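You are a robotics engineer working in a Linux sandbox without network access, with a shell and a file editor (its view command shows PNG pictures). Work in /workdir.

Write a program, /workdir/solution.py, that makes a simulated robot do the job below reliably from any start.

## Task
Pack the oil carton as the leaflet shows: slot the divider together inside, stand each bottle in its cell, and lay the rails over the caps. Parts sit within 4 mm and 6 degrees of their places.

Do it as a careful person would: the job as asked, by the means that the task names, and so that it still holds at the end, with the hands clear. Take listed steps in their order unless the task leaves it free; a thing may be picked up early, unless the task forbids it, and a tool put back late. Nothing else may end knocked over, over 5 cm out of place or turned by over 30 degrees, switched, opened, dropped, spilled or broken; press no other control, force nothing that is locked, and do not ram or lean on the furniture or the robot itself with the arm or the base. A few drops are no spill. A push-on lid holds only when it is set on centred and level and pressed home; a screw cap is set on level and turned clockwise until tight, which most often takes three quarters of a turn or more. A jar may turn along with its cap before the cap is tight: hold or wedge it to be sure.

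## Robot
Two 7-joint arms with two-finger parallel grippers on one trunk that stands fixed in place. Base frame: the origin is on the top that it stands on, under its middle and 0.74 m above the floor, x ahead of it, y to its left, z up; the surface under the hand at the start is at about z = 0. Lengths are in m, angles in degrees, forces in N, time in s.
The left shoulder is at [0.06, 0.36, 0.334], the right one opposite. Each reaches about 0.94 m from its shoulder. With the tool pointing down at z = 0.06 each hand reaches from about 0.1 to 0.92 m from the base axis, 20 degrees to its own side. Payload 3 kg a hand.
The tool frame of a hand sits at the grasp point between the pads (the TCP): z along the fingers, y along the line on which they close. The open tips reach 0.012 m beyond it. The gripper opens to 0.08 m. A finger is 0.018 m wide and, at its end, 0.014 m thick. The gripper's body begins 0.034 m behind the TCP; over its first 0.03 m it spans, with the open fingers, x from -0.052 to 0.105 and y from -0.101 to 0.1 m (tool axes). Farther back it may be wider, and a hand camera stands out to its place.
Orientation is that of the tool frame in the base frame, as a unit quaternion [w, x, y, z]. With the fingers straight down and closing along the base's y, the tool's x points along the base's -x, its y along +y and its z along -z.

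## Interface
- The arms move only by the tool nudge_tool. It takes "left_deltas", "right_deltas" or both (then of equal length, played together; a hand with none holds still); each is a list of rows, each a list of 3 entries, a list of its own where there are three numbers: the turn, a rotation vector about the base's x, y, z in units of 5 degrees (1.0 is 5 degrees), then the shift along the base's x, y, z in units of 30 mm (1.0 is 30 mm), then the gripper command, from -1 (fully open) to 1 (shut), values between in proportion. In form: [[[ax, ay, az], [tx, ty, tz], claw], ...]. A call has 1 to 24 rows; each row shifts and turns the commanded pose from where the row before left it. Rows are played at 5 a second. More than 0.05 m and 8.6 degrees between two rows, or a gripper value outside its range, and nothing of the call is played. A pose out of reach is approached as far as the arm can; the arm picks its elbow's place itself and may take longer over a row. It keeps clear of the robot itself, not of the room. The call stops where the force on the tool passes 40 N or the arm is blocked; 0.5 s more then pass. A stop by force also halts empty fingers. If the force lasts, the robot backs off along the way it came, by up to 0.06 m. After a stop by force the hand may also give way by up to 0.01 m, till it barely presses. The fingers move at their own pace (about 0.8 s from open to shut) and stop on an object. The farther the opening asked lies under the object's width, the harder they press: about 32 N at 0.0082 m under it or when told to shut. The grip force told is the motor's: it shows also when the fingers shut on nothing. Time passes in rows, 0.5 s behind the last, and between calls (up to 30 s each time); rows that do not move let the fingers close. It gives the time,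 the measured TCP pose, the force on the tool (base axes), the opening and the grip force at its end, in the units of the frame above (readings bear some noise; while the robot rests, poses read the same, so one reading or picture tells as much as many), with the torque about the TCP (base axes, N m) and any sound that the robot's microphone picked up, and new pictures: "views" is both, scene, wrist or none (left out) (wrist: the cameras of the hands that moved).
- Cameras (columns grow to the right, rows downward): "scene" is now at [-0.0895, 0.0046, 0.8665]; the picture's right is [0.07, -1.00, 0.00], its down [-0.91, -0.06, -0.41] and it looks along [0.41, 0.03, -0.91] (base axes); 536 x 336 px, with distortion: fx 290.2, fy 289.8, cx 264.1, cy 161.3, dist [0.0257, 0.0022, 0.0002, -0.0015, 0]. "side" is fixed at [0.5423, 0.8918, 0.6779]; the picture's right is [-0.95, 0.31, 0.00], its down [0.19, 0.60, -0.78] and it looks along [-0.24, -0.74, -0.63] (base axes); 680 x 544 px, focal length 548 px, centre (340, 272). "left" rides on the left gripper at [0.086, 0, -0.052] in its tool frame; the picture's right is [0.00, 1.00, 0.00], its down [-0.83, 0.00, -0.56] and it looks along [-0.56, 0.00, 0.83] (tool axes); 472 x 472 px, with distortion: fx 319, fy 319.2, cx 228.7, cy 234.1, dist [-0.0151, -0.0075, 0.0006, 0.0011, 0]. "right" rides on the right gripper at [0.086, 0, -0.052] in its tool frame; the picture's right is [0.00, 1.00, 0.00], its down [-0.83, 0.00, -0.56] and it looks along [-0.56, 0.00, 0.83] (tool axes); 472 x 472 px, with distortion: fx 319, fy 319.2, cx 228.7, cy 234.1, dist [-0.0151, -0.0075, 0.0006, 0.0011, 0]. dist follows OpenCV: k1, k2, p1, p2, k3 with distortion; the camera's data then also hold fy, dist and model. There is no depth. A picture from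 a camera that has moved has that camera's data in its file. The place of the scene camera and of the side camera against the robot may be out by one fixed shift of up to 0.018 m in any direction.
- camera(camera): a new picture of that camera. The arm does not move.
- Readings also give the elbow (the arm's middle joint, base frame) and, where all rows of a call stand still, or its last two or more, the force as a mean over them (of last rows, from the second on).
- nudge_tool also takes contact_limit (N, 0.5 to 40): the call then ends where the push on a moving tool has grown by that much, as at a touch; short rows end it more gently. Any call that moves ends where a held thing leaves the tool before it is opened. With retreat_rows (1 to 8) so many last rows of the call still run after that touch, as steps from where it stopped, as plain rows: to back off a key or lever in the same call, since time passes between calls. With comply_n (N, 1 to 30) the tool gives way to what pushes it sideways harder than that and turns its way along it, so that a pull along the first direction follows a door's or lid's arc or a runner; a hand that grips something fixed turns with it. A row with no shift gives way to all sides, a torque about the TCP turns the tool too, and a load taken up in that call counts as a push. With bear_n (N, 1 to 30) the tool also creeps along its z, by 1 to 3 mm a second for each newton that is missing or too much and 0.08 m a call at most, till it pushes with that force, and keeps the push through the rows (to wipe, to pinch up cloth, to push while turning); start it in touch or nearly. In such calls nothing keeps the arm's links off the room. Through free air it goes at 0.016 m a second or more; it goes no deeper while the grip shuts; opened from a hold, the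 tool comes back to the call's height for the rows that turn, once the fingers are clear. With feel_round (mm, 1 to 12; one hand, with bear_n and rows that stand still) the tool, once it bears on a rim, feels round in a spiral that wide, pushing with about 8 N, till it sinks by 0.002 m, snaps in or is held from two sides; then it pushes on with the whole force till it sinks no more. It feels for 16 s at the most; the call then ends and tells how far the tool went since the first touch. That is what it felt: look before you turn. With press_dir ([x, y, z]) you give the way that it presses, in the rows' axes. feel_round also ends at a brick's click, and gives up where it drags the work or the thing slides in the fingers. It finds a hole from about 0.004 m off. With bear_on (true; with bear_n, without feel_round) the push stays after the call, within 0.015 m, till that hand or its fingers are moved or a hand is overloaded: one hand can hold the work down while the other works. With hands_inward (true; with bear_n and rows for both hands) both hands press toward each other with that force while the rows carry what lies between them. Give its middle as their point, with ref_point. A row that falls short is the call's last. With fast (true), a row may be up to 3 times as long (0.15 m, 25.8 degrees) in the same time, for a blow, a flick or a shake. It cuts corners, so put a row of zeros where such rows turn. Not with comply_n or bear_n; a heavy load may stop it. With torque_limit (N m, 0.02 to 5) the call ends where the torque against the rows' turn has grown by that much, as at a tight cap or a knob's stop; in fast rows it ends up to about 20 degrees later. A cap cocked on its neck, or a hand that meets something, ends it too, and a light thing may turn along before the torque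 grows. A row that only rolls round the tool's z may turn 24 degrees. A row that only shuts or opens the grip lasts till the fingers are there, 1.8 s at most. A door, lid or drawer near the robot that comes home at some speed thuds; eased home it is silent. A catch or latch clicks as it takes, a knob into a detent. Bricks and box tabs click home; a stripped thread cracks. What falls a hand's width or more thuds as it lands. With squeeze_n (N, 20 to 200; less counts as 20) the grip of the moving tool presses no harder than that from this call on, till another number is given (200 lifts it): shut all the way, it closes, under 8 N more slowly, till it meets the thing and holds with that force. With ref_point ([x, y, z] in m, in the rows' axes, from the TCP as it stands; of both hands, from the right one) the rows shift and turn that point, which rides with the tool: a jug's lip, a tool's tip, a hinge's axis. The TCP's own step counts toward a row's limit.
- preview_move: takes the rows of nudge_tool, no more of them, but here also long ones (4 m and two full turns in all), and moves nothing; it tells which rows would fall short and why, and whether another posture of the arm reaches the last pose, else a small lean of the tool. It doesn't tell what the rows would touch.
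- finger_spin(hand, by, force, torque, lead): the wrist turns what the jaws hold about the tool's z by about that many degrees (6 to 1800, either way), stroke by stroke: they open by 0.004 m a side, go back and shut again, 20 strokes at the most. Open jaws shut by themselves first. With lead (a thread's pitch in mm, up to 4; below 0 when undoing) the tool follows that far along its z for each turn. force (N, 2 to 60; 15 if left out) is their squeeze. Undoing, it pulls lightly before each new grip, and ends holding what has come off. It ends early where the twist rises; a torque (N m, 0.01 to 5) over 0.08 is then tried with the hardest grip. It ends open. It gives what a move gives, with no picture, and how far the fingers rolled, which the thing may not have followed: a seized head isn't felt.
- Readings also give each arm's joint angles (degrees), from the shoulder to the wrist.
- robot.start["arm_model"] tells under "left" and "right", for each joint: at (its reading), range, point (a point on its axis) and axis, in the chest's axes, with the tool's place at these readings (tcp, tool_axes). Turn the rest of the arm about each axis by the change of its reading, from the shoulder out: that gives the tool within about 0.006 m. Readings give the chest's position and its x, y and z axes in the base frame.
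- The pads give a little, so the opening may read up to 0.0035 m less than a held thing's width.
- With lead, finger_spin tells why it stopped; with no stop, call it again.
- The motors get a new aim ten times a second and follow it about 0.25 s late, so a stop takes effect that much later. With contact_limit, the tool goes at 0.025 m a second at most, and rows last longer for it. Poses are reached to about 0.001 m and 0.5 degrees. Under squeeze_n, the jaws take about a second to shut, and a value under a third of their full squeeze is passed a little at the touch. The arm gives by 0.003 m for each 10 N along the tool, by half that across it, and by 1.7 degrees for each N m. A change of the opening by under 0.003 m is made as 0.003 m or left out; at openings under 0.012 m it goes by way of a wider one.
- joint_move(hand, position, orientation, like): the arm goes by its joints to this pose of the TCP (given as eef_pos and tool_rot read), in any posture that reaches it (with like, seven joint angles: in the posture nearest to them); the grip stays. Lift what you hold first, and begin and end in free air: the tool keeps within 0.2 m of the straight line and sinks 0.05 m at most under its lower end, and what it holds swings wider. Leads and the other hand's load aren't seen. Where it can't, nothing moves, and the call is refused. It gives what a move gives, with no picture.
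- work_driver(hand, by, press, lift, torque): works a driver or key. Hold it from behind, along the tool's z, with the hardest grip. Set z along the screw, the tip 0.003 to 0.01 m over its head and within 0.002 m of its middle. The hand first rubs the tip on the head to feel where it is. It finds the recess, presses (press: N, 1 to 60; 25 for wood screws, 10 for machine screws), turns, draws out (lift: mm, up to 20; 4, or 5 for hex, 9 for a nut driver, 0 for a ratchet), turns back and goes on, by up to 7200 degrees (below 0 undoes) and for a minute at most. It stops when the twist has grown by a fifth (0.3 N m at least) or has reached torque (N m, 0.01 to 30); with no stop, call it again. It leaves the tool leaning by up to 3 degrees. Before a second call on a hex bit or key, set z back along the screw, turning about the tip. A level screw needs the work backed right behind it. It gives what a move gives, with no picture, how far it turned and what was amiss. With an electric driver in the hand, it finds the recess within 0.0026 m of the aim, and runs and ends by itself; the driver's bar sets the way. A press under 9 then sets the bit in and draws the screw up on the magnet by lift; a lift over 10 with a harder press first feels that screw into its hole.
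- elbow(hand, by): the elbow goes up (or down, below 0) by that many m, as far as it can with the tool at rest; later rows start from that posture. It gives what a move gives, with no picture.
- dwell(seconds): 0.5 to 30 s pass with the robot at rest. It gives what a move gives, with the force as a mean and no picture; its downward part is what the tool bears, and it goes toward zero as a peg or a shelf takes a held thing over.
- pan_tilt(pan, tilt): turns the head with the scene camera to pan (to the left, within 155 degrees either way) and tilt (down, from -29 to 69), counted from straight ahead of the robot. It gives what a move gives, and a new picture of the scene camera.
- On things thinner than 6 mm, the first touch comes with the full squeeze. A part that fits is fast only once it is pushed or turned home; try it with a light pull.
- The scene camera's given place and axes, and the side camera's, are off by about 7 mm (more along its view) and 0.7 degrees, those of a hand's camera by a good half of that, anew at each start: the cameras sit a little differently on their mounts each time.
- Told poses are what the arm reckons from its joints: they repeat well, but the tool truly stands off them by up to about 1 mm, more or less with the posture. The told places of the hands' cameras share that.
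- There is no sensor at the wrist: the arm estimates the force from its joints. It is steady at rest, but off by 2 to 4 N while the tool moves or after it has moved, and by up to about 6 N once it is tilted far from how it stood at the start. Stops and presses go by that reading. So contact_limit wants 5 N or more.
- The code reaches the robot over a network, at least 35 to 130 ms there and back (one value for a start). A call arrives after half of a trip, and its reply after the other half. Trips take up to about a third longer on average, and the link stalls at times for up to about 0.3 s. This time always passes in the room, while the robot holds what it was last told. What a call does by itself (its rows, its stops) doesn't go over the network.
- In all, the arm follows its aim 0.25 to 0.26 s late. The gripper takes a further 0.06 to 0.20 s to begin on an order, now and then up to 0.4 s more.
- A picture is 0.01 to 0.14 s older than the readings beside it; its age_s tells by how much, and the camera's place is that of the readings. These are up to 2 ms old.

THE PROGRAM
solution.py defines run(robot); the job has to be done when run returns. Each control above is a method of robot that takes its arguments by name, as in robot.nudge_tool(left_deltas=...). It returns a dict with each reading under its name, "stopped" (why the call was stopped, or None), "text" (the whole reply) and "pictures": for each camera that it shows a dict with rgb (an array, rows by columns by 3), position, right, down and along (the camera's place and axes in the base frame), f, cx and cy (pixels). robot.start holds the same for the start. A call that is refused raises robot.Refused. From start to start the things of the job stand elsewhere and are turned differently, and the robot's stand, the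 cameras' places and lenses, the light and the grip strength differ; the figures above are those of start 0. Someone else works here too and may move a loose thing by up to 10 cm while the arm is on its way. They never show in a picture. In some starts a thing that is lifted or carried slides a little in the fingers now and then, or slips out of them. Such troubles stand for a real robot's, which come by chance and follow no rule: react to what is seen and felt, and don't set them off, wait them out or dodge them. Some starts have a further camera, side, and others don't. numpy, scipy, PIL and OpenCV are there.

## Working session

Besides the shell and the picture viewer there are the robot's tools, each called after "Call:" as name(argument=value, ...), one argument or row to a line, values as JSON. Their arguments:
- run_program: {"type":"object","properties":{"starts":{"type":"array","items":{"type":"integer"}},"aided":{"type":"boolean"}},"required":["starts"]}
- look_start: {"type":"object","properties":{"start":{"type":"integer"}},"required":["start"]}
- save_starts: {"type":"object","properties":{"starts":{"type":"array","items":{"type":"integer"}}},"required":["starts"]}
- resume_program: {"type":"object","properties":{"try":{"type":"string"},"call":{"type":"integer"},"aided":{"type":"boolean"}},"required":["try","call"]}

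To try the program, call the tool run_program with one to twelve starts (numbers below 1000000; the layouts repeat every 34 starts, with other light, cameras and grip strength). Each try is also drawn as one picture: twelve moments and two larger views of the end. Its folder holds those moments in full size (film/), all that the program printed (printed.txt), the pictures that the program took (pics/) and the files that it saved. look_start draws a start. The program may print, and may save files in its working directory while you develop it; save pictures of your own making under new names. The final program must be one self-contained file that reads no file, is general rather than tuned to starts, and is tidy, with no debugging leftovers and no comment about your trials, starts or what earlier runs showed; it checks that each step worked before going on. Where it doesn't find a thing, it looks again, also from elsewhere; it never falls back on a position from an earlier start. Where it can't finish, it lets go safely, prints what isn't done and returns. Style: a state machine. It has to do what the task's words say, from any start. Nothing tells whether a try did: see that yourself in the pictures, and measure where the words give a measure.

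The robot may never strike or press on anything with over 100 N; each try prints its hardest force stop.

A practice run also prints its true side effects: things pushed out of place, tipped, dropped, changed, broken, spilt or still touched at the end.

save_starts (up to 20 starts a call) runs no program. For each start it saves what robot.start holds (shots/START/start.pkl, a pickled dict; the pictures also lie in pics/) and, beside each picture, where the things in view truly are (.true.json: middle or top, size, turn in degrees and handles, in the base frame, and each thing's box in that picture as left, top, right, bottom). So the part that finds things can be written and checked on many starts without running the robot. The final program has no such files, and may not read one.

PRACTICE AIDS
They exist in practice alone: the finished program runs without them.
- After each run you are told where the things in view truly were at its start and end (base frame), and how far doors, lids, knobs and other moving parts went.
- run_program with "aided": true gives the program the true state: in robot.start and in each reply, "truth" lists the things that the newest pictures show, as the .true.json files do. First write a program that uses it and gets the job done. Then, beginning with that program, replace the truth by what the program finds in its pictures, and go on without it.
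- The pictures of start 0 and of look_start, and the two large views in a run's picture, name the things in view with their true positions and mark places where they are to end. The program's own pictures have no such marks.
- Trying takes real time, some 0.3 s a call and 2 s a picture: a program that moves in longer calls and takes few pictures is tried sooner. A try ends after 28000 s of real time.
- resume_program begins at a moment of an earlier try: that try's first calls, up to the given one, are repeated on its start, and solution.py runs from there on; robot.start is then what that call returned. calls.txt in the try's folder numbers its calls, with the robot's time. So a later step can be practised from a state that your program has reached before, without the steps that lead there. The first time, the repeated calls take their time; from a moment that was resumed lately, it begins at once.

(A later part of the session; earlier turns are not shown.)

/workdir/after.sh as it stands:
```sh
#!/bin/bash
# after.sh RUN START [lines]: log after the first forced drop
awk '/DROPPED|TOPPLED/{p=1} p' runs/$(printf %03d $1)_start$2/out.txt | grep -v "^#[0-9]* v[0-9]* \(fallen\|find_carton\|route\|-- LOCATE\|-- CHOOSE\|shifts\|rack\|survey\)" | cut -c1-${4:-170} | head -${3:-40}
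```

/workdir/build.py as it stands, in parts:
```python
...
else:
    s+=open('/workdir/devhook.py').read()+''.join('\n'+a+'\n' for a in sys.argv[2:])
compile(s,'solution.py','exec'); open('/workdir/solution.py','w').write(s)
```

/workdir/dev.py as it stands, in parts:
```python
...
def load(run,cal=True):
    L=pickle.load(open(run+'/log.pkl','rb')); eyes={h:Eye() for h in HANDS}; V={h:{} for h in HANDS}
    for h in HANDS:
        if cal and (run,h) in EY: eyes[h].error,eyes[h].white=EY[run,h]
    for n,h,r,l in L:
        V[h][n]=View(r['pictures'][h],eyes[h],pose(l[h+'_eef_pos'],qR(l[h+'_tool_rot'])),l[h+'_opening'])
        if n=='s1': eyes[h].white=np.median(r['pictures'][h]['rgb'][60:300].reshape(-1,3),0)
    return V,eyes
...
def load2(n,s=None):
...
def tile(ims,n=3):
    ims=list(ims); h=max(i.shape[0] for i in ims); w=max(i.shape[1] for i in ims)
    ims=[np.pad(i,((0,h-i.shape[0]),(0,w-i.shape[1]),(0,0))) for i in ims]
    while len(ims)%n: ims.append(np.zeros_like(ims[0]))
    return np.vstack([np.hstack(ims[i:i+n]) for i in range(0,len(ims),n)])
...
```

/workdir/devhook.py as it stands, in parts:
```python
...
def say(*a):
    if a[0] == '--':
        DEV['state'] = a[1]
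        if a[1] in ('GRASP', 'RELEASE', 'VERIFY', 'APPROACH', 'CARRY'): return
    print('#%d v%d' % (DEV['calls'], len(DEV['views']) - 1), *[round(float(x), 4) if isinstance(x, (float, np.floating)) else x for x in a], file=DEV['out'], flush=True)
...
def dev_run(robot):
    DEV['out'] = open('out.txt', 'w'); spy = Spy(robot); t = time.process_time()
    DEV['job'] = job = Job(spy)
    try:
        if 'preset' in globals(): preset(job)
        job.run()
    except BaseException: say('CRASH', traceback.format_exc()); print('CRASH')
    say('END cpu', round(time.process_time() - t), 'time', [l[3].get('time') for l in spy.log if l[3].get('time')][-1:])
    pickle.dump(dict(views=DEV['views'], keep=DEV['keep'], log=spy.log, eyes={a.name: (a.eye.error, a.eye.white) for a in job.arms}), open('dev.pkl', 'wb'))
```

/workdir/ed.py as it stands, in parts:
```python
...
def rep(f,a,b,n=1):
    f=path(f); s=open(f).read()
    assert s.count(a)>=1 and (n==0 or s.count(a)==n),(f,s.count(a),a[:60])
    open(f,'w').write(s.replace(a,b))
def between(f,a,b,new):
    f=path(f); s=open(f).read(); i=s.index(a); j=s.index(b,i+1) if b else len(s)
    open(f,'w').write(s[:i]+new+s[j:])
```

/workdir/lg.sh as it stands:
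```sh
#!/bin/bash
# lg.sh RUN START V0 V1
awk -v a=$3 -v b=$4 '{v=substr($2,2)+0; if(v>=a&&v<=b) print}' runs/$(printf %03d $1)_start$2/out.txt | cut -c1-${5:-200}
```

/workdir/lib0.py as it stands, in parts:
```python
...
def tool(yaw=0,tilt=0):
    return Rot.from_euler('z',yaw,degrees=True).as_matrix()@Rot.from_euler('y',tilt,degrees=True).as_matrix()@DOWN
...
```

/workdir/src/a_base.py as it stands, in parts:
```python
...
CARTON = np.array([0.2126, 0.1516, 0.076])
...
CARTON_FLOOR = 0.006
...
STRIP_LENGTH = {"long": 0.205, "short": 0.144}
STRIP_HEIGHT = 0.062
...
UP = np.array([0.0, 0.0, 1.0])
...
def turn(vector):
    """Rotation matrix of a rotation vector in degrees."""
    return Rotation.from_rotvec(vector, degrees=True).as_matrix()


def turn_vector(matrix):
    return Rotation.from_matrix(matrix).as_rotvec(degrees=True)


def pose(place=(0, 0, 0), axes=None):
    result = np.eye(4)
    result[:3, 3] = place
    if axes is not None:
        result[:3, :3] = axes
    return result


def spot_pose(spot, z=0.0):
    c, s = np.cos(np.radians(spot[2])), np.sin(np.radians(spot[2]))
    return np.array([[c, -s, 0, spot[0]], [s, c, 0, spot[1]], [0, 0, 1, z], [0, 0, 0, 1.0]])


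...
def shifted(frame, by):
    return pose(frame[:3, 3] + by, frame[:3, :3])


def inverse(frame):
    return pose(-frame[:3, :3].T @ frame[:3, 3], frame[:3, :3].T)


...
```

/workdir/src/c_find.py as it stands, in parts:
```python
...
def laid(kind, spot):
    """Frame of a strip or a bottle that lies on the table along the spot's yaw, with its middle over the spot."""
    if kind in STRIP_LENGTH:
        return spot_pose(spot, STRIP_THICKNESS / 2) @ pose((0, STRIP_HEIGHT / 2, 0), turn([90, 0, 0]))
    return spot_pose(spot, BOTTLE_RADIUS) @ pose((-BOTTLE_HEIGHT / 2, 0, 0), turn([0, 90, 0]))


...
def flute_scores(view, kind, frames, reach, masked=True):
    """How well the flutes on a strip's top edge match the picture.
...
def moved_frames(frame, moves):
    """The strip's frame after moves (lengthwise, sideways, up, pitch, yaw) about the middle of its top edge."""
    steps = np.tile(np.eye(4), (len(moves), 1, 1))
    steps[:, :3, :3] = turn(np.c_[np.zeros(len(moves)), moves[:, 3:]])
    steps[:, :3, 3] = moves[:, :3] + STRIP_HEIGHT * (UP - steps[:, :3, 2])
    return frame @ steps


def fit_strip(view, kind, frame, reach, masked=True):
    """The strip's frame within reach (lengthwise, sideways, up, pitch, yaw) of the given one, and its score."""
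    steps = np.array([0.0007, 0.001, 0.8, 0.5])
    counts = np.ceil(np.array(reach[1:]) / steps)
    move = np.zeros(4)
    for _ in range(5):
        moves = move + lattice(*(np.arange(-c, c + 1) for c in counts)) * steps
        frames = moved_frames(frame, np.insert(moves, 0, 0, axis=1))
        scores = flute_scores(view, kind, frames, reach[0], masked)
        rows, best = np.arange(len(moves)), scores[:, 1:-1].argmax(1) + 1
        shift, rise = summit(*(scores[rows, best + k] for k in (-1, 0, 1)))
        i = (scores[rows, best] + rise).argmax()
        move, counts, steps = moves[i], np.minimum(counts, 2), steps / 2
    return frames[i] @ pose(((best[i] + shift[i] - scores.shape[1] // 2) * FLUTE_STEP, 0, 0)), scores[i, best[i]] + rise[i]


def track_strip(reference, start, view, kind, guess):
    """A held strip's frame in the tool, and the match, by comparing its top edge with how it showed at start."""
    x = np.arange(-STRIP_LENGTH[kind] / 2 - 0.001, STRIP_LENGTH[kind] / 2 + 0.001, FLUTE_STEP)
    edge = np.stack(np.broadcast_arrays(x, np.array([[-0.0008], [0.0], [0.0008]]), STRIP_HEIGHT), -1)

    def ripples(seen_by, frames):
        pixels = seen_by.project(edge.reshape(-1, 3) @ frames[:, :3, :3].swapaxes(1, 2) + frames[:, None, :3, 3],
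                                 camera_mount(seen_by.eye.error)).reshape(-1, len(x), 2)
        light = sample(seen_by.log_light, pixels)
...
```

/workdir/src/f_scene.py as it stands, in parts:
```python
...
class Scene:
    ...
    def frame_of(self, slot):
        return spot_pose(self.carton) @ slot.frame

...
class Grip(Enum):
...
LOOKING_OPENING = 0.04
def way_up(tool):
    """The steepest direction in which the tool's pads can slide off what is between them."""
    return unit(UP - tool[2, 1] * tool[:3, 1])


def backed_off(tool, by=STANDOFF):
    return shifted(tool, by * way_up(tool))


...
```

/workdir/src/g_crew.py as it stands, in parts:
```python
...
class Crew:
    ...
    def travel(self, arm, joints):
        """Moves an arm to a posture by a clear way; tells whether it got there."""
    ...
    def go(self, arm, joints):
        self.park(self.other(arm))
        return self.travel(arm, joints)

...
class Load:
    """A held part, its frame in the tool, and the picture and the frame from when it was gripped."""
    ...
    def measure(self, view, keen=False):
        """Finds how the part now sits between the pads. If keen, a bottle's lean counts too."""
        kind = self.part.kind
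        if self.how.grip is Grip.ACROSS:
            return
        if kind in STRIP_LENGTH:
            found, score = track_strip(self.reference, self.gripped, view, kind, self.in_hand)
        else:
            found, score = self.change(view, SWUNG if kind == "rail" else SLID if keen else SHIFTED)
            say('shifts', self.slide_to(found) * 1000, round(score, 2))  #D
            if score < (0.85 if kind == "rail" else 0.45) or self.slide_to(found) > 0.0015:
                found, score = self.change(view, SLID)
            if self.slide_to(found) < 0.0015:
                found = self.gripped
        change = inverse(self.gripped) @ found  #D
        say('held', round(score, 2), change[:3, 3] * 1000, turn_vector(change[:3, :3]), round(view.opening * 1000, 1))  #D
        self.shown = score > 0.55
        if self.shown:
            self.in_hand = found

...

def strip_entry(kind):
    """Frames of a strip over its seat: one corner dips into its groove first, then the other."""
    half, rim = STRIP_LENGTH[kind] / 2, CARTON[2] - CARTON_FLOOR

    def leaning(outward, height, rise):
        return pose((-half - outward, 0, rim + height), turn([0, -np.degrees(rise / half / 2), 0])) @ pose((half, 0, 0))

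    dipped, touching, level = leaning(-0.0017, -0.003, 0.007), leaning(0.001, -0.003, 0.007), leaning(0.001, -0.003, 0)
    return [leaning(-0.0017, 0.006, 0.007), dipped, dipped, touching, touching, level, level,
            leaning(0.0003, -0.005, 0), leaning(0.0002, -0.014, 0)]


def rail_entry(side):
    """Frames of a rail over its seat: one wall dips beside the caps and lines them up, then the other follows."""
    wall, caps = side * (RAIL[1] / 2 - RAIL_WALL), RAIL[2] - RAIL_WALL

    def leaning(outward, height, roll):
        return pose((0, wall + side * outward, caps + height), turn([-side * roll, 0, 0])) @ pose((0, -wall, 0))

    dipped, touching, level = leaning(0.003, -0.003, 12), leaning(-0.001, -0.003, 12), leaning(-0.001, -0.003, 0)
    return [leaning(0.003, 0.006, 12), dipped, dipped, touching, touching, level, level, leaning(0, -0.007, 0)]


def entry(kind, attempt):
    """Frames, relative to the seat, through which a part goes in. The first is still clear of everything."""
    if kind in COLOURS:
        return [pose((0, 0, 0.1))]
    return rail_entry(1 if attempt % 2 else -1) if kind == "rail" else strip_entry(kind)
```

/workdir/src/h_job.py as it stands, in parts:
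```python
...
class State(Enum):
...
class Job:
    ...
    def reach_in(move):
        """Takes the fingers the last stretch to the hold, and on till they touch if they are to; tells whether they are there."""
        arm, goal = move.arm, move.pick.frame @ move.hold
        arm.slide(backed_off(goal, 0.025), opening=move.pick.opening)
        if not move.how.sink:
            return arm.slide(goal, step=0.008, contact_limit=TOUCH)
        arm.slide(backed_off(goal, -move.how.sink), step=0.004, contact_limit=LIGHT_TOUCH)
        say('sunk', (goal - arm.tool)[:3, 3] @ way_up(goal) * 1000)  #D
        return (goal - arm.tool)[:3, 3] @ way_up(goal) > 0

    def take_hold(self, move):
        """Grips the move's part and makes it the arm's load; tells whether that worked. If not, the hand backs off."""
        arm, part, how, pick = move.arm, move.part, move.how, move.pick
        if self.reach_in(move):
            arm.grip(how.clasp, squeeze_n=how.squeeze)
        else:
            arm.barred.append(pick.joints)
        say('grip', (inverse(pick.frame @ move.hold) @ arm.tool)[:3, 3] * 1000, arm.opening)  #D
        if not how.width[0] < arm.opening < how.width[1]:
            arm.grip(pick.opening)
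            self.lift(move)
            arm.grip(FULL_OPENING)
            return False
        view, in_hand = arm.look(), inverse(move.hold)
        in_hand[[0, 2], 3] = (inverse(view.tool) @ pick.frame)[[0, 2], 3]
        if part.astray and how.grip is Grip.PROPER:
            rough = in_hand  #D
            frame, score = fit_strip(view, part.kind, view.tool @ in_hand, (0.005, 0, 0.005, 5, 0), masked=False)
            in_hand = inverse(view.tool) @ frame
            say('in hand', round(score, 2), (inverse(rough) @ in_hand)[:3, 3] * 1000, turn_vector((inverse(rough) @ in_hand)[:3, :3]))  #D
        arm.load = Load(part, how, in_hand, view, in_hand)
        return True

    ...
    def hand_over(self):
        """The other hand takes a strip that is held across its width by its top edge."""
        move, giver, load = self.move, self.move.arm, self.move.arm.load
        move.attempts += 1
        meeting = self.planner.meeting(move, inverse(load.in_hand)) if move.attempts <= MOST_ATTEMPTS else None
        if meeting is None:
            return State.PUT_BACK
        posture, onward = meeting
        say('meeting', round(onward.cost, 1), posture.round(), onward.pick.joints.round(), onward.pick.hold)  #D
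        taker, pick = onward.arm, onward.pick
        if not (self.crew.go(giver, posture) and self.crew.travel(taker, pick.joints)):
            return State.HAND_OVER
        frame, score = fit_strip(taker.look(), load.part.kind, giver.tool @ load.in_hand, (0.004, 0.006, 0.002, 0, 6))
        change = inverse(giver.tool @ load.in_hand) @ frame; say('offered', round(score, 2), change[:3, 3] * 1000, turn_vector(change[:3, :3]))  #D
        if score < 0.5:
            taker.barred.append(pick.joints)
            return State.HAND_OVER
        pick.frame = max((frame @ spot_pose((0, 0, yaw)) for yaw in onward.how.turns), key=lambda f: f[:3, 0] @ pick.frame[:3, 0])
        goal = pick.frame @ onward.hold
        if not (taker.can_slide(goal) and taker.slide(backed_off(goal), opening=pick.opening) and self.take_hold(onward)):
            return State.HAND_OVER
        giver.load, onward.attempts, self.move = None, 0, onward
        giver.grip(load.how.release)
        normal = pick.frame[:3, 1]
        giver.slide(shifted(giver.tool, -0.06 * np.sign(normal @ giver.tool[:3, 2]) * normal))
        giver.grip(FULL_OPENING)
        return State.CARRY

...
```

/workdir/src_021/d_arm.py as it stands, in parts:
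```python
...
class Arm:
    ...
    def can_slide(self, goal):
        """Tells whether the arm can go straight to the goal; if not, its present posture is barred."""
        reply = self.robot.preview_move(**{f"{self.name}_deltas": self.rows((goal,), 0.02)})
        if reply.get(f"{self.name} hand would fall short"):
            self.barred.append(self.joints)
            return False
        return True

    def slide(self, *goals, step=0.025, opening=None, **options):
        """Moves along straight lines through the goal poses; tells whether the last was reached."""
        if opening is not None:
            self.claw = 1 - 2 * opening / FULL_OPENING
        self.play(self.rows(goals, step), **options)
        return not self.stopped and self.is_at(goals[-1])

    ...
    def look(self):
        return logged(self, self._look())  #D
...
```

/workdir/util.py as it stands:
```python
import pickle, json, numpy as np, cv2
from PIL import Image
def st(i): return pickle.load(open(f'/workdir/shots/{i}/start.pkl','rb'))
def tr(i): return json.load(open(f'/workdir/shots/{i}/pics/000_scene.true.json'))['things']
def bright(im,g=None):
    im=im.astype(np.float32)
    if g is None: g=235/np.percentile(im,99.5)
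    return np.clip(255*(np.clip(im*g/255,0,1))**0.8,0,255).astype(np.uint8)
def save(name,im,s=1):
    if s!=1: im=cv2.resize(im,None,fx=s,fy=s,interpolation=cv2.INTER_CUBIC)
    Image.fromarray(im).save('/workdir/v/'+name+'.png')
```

```bash
cd /workdir && free -m | head -2; cat > t33.py <<'EOF'
from dev import *
import resource,time
V,D=load2(26,36); v=V[34]; sc=Scene(); sc.carton=v.m['carton']
def mem(): return resource.getrusage(resource.RUSAGE_SELF).ru_maxrss//1024
print(mem())
for sl in sc.slots[1:5]:
    t=time.time(); f,s=fit_strip(v,sl.kind,shifted(sc.frame_of(sl),0.02*UP),(0.006,0.003,0.04,16,0)); print(round(s,3),f[:3,3]*1000,mem(),round(time.time()-t,1))
EOF
OMP_NUM_THREADS=1 python t33.py
```

```text
               total        used        free      shared  buff/cache   available
Mem:            3984         338        3639          13         229        3646
93
0.803 [286.44  21.79   6.13] 2324 4.6
-0.069 [299.94  21.08  40.05] 2324 2.4
-0.082 [299.44 -27.22  69.37] 2324 2.5
0.784 [329.65  70.23  46.81] 2324 3.0
```

```bash
cd /workdir && cat > p.py <<'EOF'
from ed import *
rep('c_find.py','''        scores = flute_scores(view, kind, frames, reach[0], masked)
''','''        scores = np.vstack([flute_scores(view, kind, batch, reach[0], masked)
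                            for batch in np.array_split(frames, len(frames) // 500 + 1)])
''')
rep('devhook.py',"say('END cpu', round(time.process_time() - t),","import resource; say('END cpu', round(time.process_time() - t), 'MB', resource.getrusage(resource.RUSAGE_SELF).ru_maxrss // 1024,")
EOF
python p.py; OMP_NUM_THREADS=1 python t33.py; ./after.sh 27 49 34 130 | tail -n 27; for s in 41 44 48 52 55; do echo == $s; ./after.sh 27 $s 100 130 | grep "DROP\|stray\|plate\|sunk\|offered\|in hand\|meeting\|NO PLAN\|BADLY\|SURVEY\|ACROSS\|PRESS\|NOTE" | head -24 | cut -c1-110; done
```

```text
93
0.803 [286.44  21.79   6.13] 146 3.0
-0.069 [299.94  21.08  40.05] 146 2.4
-0.082 [299.44 -27.22  69.37] 146 2.6
0.784 [329.65  70.23  46.81] 146 2.6
#82 v28 -- RUMMAGE
#92 v33 stray 5 0.47 (array([246.45, 169.56,  74.36]), array([-0.86, -0.51, -0.  ]))
#92 v33 plan long left 18.0 ACROSS hold 11 [273.09 185.41] [ 39. -18.  10. 165.  -0.  50. -11.] [0.5  0.63]
#95 v34 plate [0.46] 0.5181
#97 v35 plate [0.42] 0.4743
#99 v35 sunk 10.1047
#100 v35 grip [-3.12  0.2   9.61] 0.0615
#105 v36 -- SET_DOWN
#111 v37 -- SURVEY
#127 v44 -- SEARCH
#129 v45 overlook [-0.43  0.71  0.05] 0.96 0.85
#129 v45 sight long -0.14 [-1.69 -2.89 17.12] [-0.  7.  0.]
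#129 v45 -- RUMMAGE
#140 v50 stray 5 0.45 (array([501.24, 600.46,  -0.61]), array([ 0.01, -1.  , -0.02]))
#140 v50 plan long left 3.1 ACROSS hold 38 [501.04 631.46] [-19.  20.  -6. 124.   2.  35. -26.] slot
#143 v51 plate [0.21] 0.259
#145 v52 plate [0.14] 0.2582
#147 v52 NOTE nudge_tool {'stopped': "stopped in row 8 (left hand): the force on the tool changed by as much as was asked; the com
#147 v52 sunk 0.5917
#148 v52 grip [0.16 0.55 0.4 ] 0.061
#150 v53 -- HAND_OVER
#150 v53 meeting 5.2 [  54.   -8.   18.  139.  -37.   62. -147.] [ 21.   4.   7. 119.  33. 110. 101.] 12
#154 v54 offered 0.23 [-0.98 -2.    1.25] [-0.   -0.   -0.91]
#154 v54 -- HAND_OVER
#154 v54 meeting 9.9 [ 33.   8.  16. 131.  36.   9.  44.] [  79.  -53.  -61.  160.   26.   20. -197.] 12
#158 v55 offered 0.19 [-1.62 -2.69  1.81] [-0.    0.   -0.75]
#158 v55 -- HAND_OVER
== 41
#59 v18 DROPPED 1 0.56 [340.4  68.5 170.9]
#63 v20 -- SURVEY
#91 v33 stray 5 0.26 (array([370.56, 118.9 ,   4.  ]), array([ 0.04, -0.99, -0.16]))
#91 v33 plan long left 6.7 PRESS hold 150 [369.42 149.47] [ 19.  17.   7. 124.  13.  66.  20.] [0.37 0.2 ]
#94 v34 plate [0.32] 0.3677
#96 v35 plate [0.2] 0.2599
#98 v35 NOTE nudge_tool {'stopped': "stopped in row 9 (left hand): the force on the tool changed by as much as
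#98 v35 sunk 1.852
#101 v35 -- SURVEY
#129 v48 stray 5 0.34 (array([373.85, 131.62,   5.56]), array([ 0.19, -0.97, -0.14]))
#129 v48 plan long left 4.0 ACROSS hold 66 [368.   161.76] [ 23.   7.   6. 142. -12.  36.  50.] slot
#132 v49 plate [0.19] 0.2242
#134 v50 plate [0.17] 0.2299
#136 v50 NOTE nudge_tool {'stopped': "stopped in row 8 (left hand): the force on the tool changed by as much a
#136 v50 sunk -0.1778
#139 v50 -- SURVEY
#167 v63 stray 5 0.32 (array([373.05, 132.06,   5.78]), array([ 0.19, -0.98, -0.08]))
#167 v63 plan long right 4.3 ACROSS hold 66 [367.15 162.41] [ 42.  30.   9. 108.  -2.  40.  41.] slot
#172 v64 plate [0.16] 0.1856
#174 v65 plate [0.11] 0.1707
#176 v65 NOTE nudge_tool {'stopped': "stopped in row 9 (right hand): the force on the tool changed by as much 
#176 v65 sunk 3.4129
#179 v66 meeting 3.7 [ 24.   3.   7. 127.   1. 105.  92.] [  56.   -8.   20.  128.  -41.   60. -148.] 1
#180 v66 meeting 4.6 [ 22.  20.   5. 103.  -4. 112.  87.] [  45.   -4.   15.  128.  -52.   40. -151.] 9
== 44
#37 v12 DROPPED early 0 4
#41 v14 -- SURVEY
#69 v27 stray 5 0.22 (array([371.55, 290.79,  37.09]), array([ 0.01, -0.09,  1.  ]))
#72 v28 plate [0.15] 0.2243
#74 v29 plate [0.11] 0.2058
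#78 v30 in hand 0.55 [-0.81  0.    2.38] [-0.   0.2 -0. ]
#127 v43 NOTE nudge_tool {'stopped': "stopped in row 5 (left hand): the force on the tool changed by as much a
== 48
#81 v24 DROPPED 2 0.32 [297.4 235.3 170.8]
#85 v26 -- SURVEY
#113 v39 stray 5 0.26 (array([335.12, 296.5 ,  52.96]), array([ 0.04, -0.45,  0.89]))
#116 v40 plate [0.22] 0.28
#118 v41 plate [0.09] 0.2148
#122 v42 in hand 0.66 [-3.38 -0.    4.44] [-0.   7.1  0. ]
#152 v50 NOTE nudge_tool {'stopped': "stopped in row 4 (left hand): the force on the tool changed by as much a
== 52
#123 v36 DROPPED early 4 4
#127 v38 -- SURVEY
#153 v50 stray 5 0.18 (array([354.35, 297.79,  37.67]), array([0.03, 0.12, 0.99]))
#156 v51 plate [0.15] 0.1992
#158 v52 plate [0.11] 0.2163
#162 v53 in hand 0.59 [1.49 0.   1.38] [ 0.   -0.45  0.  ]
#169 v54 NOTE nudge_tool {'stopped': "stopped in row 4 (left hand): the force on the tool changed by as much a
== 55
#101 v30 DROPPED 3 0.76 [303.3 -34.3 170.3]
#105 v32 -- SURVEY
#135 v45 stray 5 0.44 (array([321.36, -13.93,  74.66]), array([ 0.11, -0.99,  0.01]))
#135 v45 plan short left 3.3 ACROSS hold 31 [318.03  16.9 ] [  38.    5.   11.  142.  -10.   30. -117.] slot
#141 v46 plate [0.49] 0.5232
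#143 v47 plate [0.5] 0.5415
#145 v47 NOTE nudge_tool {'stopped': "stopped in row 9 (left hand): the force on the tool changed by as much a
#145 v47 sunk 4.4533
#148 v48 meeting 2.4 [ 53.  -6.  18. 137. -38.  62.  33.] [ 26.   7.   8. 113.  20. 113. 102.] 0
#151 v49 offered 0.3 [-1.63  2.04  2.  ] [-0.   -0.    0.41]
#151 v49 meeting 6.9 [ 35.   3.   7. 136. -49.   9. -32.] [  9.   9.   5. 111.  35. 103. -51.] 8
#155 v50 offered 0.56 [-1.78  2.93 -0.81] [-0.   -0.   -0.06]
#161 v51 in hand 0.31 [-1.64 -0.    5.14] [-0.    2.05  0.  ]
#172 v52 NOTE nudge_tool {'stopped': "stopped in row 6 (right hand): the force on the tool changed by as much 
```

```bash
cd /workdir && cat > t34.py <<'EOF'
from dev import *
ims=[]
for r,s,i in ((27,49,54),(27,49,55),(27,55,49),(27,55,50),(27,55,51),(26,34,54),(27,41,34),(27,41,49),(27,41,67)):
    f=sorted((f for f in glob.glob('runs/%03d_start%d/pics/*.png'%(r,s)) if '/000_' not in f),key=lambda f:int(f.split('/')[-1].split('_')[0]))[i]
    im=bright(np.array(Image.open(f).convert('RGB'))).copy(); cv2.putText(im,'%d/%d'%(s,i),(5,20),0,0.7,(255,255,0),2); ims.append(cv2.resize(im,(420,420),interpolation=cv2.INTER_AREA))
save('a',tile(ims,3))
EOF
python t34.py; ./lg.sh 27 41 66 70 130
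```

```text
#179 v66 -- HAND_OVER
#179 v66 meeting 3.7 [ 24.   3.   7. 127.   1. 105.  92.] [  56.   -8.   20.  128.  -41.   60. -148.] 1
#180 v66 route left None [-37.9 -39.2 -12.  141.1  -7.8  77.5 -25.6] [  55.87   -8.33   20.05  128.49  -40.7    59.76 -147.6 ]
#180 v66 -- HAND_OVER
#180 v66 meeting 4.6 [ 22.  20.   5. 103.  -4. 112.  87.] [  45.   -4.   15.  128.  -52.   40. -151.] 9
#181 v66 route left 4 [-37.9 -39.2 -12.  141.1  -7.8  77.5 -25.6] [  44.79   -4.18   15.34  128.28  -52.02   40.32 -150.89]
#186 v67 offered 0.65 [-1.05  5.29 -0.37] [0.   0.   0.03]
#191 v67 grip [ 0.74 -0.68  0.62] 0.0027
#192 v68 in hand 0.19 [-1.13  0.   -2.37] [0.   0.25 0.  ]
#195 v68 route right 2 [ 24.2  27.2   2.5  87.   -4.2 121.   87. ] [-39.26 -39.06 -10.9  141.21  -7.01  77.45 -26.21]
#199 v68 -- INSERT
#200 v69 held 0.76 [ 2.32 -0.   -0.32] [-0.   -1.87  0.  ] 2.7
#200 v69 carton True [ 0.07 -0.92  0.42] 0.96 0.88 [ 0.07 -0.93  0.44] 0.96
#204 v70 held 0.75 [ 2.32 -0.   -0.32] [-0.   -1.87  0.  ] 2.7
#204 v70 at seat [-0.56 -0.42  1.49] [-0.1  0.1 -0.1]
```

View /workdir/v/a.png

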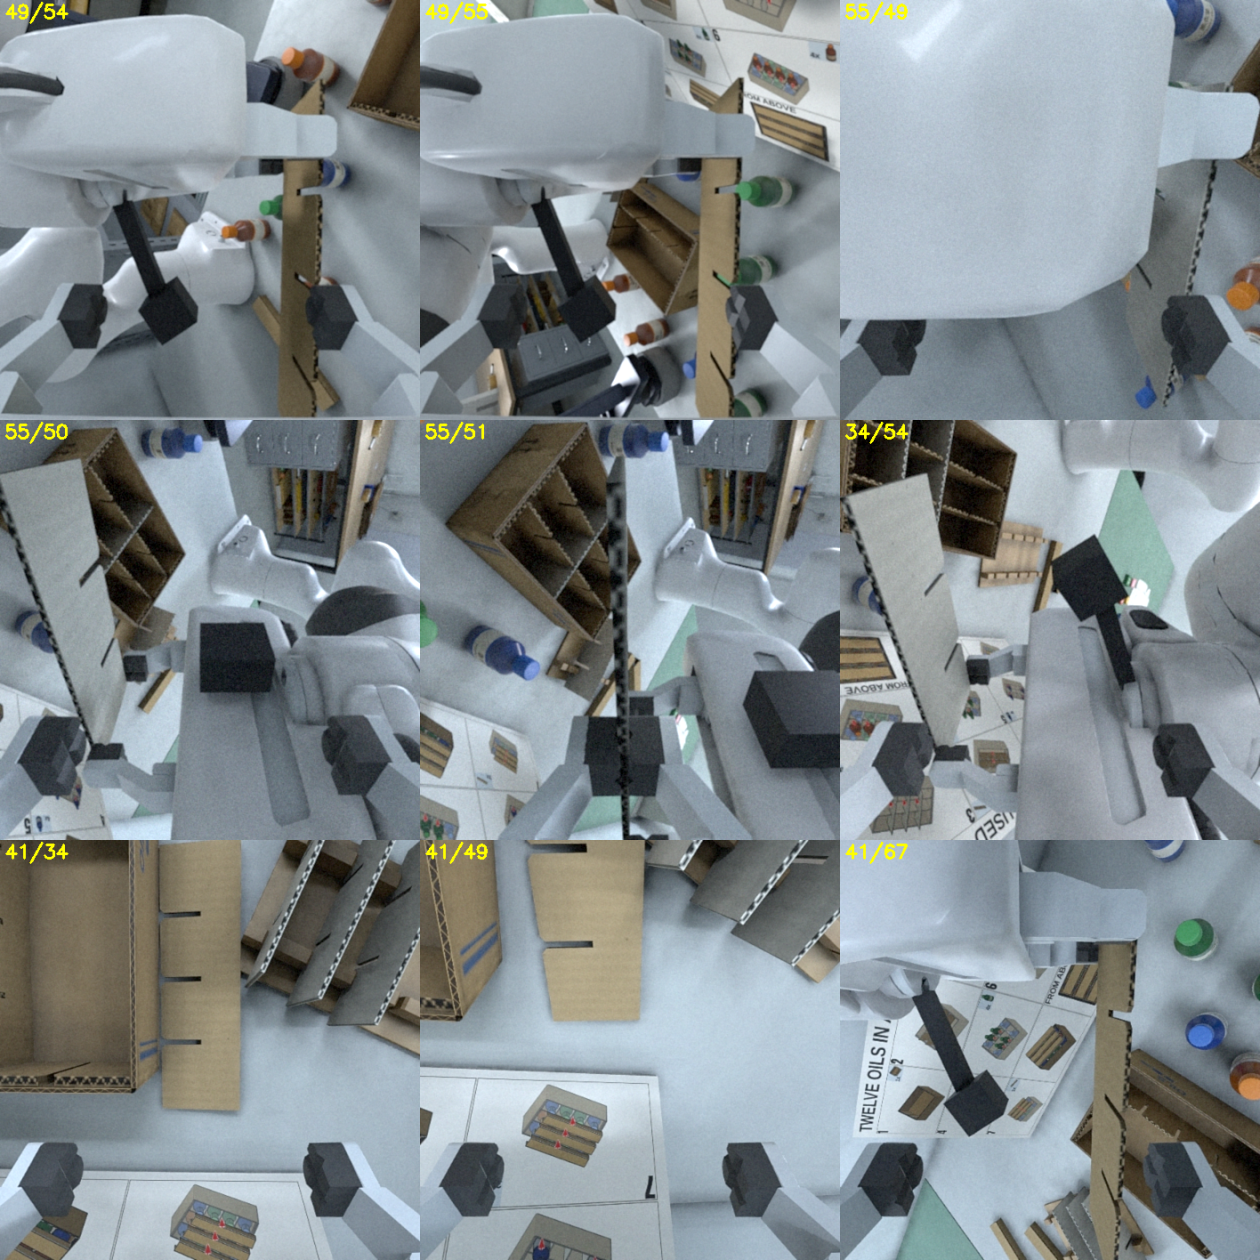

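```bash
cd /workdir && cat > t35.py <<'EOF'
from dev import *
rng=np.random.default_rng(0); rows=[]
for f in sorted(glob.glob('runs/022_start*'))[:8]:
    s=int(f.split('start')[1]); V,D=load2(22,s); prev=None
    for i,m in enumerate(D['views']):
        if m['state']=='INSERT' and m['kind'] in STRIP_LENGTH and prev!='INSERT':
            v=V[i]; true=v.tool@m['in_hand']; g=moved_frames(true,np.array([[rng.normal()*.002,0,rng.normal()*.002,rng.normal()*2,0]]))[0]
            fr,sc=fit_strip(v,m['kind'],g,(0.006,0,0.006,6,0),masked=False); e=inverse(true@pose(STRIP_HEIGHT*UP))@fr@pose(STRIP_HEIGHT*UP)
            rows.append((sc,e[0,3]*1000,e[2,3]*1000,turn_vector(e[:3,:3])[1],m['kind']=='long'))
        prev=m['state']
rows=np.array(rows); print(np.percentile(rows,[0,10,25,50,75,90,100],axis=0))
for s,I in ((41,(68,69)),(55,(51,52)),(48,(42,43)),(44,(30,31)),(52,(53,54))):
    V,D=load2(27,s); ih=D['views'][I[1]]['in_hand']
    for i in I:
        v=V[i]; g=v.tool@ih; fr,sc=fit_strip(v,v.m['kind'],g,(0.006,0,0.008,6,0),masked=False); e=inverse(g@pose(STRIP_HEIGHT*UP))@fr@pose(STRIP_HEIGHT*UP)
        print(s,i,round(sc,2),e[:3,3]*1000,turn_vector(e[:3,:3])[1].round(1))
EOF
OMP_NUM_THREADS=1 python t35.py; ./lg.sh 27 55 51 54 120
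```

```text
[[ 0.41 -7.71 -3.4  -1.49  0.  ]
 [ 0.43 -7.04 -0.56 -0.78  0.  ]
 [ 0.51 -0.42 -0.13 -0.59  0.  ]
 [ 0.58 -0.15  0.1  -0.33  0.  ]
 [ 0.66  0.12  0.25 -0.09  1.  ]
 [ 0.68  0.31  0.59  0.02  1.  ]
 [ 0.74  0.55  0.85  0.54  1.  ]]
41 68 0.19 [-0.11  0.    0.25] -0.3
41 69 0.19 [-3.51  0.    4.14] -0.7
55 51 0.31 [ 0.11  0.   -0.06] -0.1
55 52 0.78 [-1.31 -0.   -3.48] -2.1
48 42 0.72 [-0.48 -0.    1.7 ] 1.6
48 43 0.73 [-0.52  0.    2.02] 2.0
44 30 0.55 [ 0.02  0.   -0.06] -0.2
44 31 0.55 [ 0.11 -0.   -0.25] 0.0
52 53 0.59 [ 0.44  0.   -0.5 ] -0.4
52 54 0.59 [ 0.48  0.   -0.5 ] -0.4
#161 v51 in hand 0.31 [-1.64 -0.    5.14] [-0.    2.05  0.  ]
#164 v51 route left 2 [ 34.   -7.9  10.8 142.3 -32.8  13.3 -45. ] [-39.55 -38.97 -10.67 141.15  -6.85  77.42 -26.38]
#168 v51 -- INSERT
#169 v52 held 0.5 [ 0.25  0.   -0.14] [ 0.   -0.07  0.  ] 2.4
#169 v52 carton True [ 0.62  0.45 -0.  ] 0.91 0.79 [0.88 0.41 0.01] 0.91
#172 v52 NOTE nudge_tool {'stopped': "stopped in row 6 (right hand): the force on the tool changed by as much as was ask
#174 v53 held 0.53 [-1.99 -0.   -0.06] [-0.    2.02 -0.  ] 2.4
#174 v53 at seat [1.15 0.4  3.64] [-0.04 -0.35  0.04]
#178 v54 carton True [-0.74 -0.41 -0.3 ] 0.88 0.77 [-1.07 -0.35 -0.34] 0.88
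#178 v54 sight short 0.93 [-0.21  0.35  0.81] [0.   0.25 0.  ]
#178 v54 -- CHOOSE
#178 v54 plan short left 2.2 PROPER hold 0 [370.8  208.62] [ 19. -11.   4. 157.  12.  48.  25.] slot
```

```bash
cd /workdir && cat > p.py <<'EOF'
from ed import *
rep('c_find.py','''def track_strip(reference''','''def fit_gripped_strip(view, kind, in_hand):
    """Frame in the tool and score of a strip that is held either way round, near the frame in_hand."""
    found = []
    for way in (spot_pose((0, 0, 0)), spot_pose((0, 0, 180))):
        frame, score = fit_strip(view, kind, view.tool @ in_hand @ way, (0.0025, 0, 0.007, 7, 0), masked=False)
        found.append((inverse(view.tool) @ frame @ way, score))
    return max(found, key=lambda item: item[1])


def track_strip(reference''')
rep('g_crew.py','''        if kind in STRIP_LENGTH:
            found, score = track_strip(self.reference, self.gripped, view, kind, self.in_hand)
''','''        if self.part.astray:
            found, score = fit_gripped_strip(view, kind, self.gripped)
        elif kind in STRIP_LENGTH:
            found, score = track_strip(self.reference, self.gripped, view, kind, self.in_hand)
''')
rep('g_crew.py','self.shown = score > 0.55','self.shown = score > (0.4 if self.part.astray else 0.55)')
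between('h_job.py','''        if part.astray and how.grip is Grip.PROPER:''','''        arm.load = Load(''','')
rep('h_job.py','''@ way_up(goal) > 0
''','''@ way_up(goal) > -0.004
''')
between('h_job.py','''        if not (self.crew.go(giver, posture) and''','''        giver.load, onward.attempts''','''        if not (self.crew.go(giver, posture) and self.crew.travel(taker, pick.joints) and taker.can_slide(pick.frame @ onward.hold)
                and taker.slide(backed_off(pick.frame @ onward.hold), opening=LOOKING_OPENING)):
            return State.HAND_OVER
        frame, score = fit_strip(taker.look(), load.part.kind, pick.frame, (0.002, 0.007, 0.002, 0, 5))
        change = inverse(pick.frame) @ frame; say('offered', round(score, 2), change[:3, 3] * 1000, turn_vector(change[:3, :3]))  #D
        if score > 0.35:
            pick.frame = frame
        if not self.take_hold(onward):
            return State.HAND_OVER
''')
between('g_crew.py','''def strip_entry(kind):''','''def rail_entry''','''def strip_entry(kind, doubt):
    """Frames of a strip over its seat: one corner dips into its groove and goes up against the wall, then the other follows.

    doubt is how far off the strip may be along its length.
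    """
    half, rim = STRIP_LENGTH[kind] / 2, CARTON[2] - CARTON_FLOOR

    def leaning(outward, height, rise):
        outward += np.sign(outward) * doubt
        return pose((-half - outward, 0, rim + height), turn([0, -np.degrees(rise / half / 2), 0])) @ pose((half, 0, 0))

    dipped, touching, level = leaning(-0.0017, -0.003, 0.007), leaning(0.001, -0.003, 0.007), leaning(0.001, -0.003, 0)
    return [leaning(-0.0017, 0.006, 0.007), dipped, dipped, touching, touching, level, level,
            leaning(0.0003, -0.005, 0), leaning(0.0002, -0.014, 0)]


''')
rep('g_crew.py','''    return rail_entry(1 if attempt % 2 else -1) if kind == "rail" else strip_entry(kind)''','''    return rail_entry(1 if attempt % 2 else -1) if kind == "rail" else strip_entry(kind, 0.0015 * ((attempt - 1) % 3))''')
EOF
python p.py; sed -n '/def hand_over/,/def carry/p' src/h_job.py; OMP_NUM_THREADS=1 python t32.py 27 53; ./after.sh 27 53 200 110 | grep "stray\|plan\|PLAN" | head -20
```

```text
    def hand_over(self):
        """The other hand takes a strip that is held across its width by its top edge."""
        move, giver, load = self.move, self.move.arm, self.move.arm.load
        move.attempts += 1
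        meeting = self.planner.meeting(move, inverse(load.in_hand)) if move.attempts <= MOST_ATTEMPTS else None
        if meeting is None:
            return State.PUT_BACK
        posture, onward = meeting
        say('meeting', round(onward.cost, 1), posture.round(), onward.pick.joints.round(), onward.pick.hold)  #D
        taker, pick = onward.arm, onward.pick
        if not (self.crew.go(giver, posture) and self.crew.travel(taker, pick.joints) and taker.can_slide(pick.frame @ onward.hold)
                and taker.slide(backed_off(pick.frame @ onward.hold), opening=LOOKING_OPENING)):
            return State.HAND_OVER
        frame, score = fit_strip(taker.look(), load.part.kind, pick.frame, (0.002, 0.007, 0.002, 0, 5))
        change = inverse(pick.frame) @ frame; say('offered', round(score, 2), change[:3, 3] * 1000, turn_vector(change[:3, :3]))  #D
        if score > 0.35:
            pick.frame = frame
        if not self.take_hold(onward):
            return State.HAND_OVER
        giver.load, onward.attempts, self.move = None, 0, onward
        giver.grip(load.how.release)
        normal = pick.frame[:3, 1]
        giver.slide(shifted(giver.tool, -0.06 * np.sign(normal @ giver.tool[:3, 2]) * normal))
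        giver.grip(FULL_OPENING)
        return State.CARRY

    def carry(self):
PROPER left 0 []
PROPER right 0 []
ACROSS left 0 []
ACROSS right 0 []
None
#153 v50 stray 5 0.16 (array([302.26, 131.9 ,  37.27]), array([-0.02, -0.05,  1.  ]))
#153 v50 plan green left 3.8 PROPER hold 1 [432.17  74.34] [  29.   -2.    9.  142.    1.   40. -113.] [0.47 0
#171 v54 plan green right 4.6 PROPER hold 0 [200.38 -37.72] [ 52. -19.  12. 158.  15.  48.  37.] [ 0.52 -0.32]
#191 v58 plan blue right 3.8 PROPER hold 0 [477.08 -41.77] [ 30.  11.   8. 123.  -3.  56.  -5.] [ 0.55 -0.45]
#209 v62 NO PLAN short 1
#235 v74 stray 5 0.11 (array([312.47, -88.15,  48.05]), array([-0.  , -0.05,  1.  ]))
#260 v86 stray 5 0.14 (array([303.13, 126.47,  45.2 ]), array([-0.03, -0.16,  0.99]))
#286 v98 stray 5 0.15 (array([303.49, 127.83,  44.05]), array([-0.01, -0.2 ,  0.98]))
#312 v110 stray 5 0.19 (array([302.94, 133.2 ,  34.08]), array([ 0.02, -0.06,  1.  ]))
#312 v110 NO PLAN short 1
#338 v122 stray 5 0.24 (array([302.53, 132.88,  32.43]), array([ 0.  , -0.05,  1.  ]))
#338 v122 NO PLAN short 1
#364 v134 stray 5 0.19 (array([302.68, 130.74,  33.85]), array([0.01, 0.03, 1.  ]))
#364 v134 NO PLAN short 1
#390 v146 stray 5 0.16 (array([302.9 , 127.76,  44.28]), array([-0.01, -0.19,  0.98]))
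```

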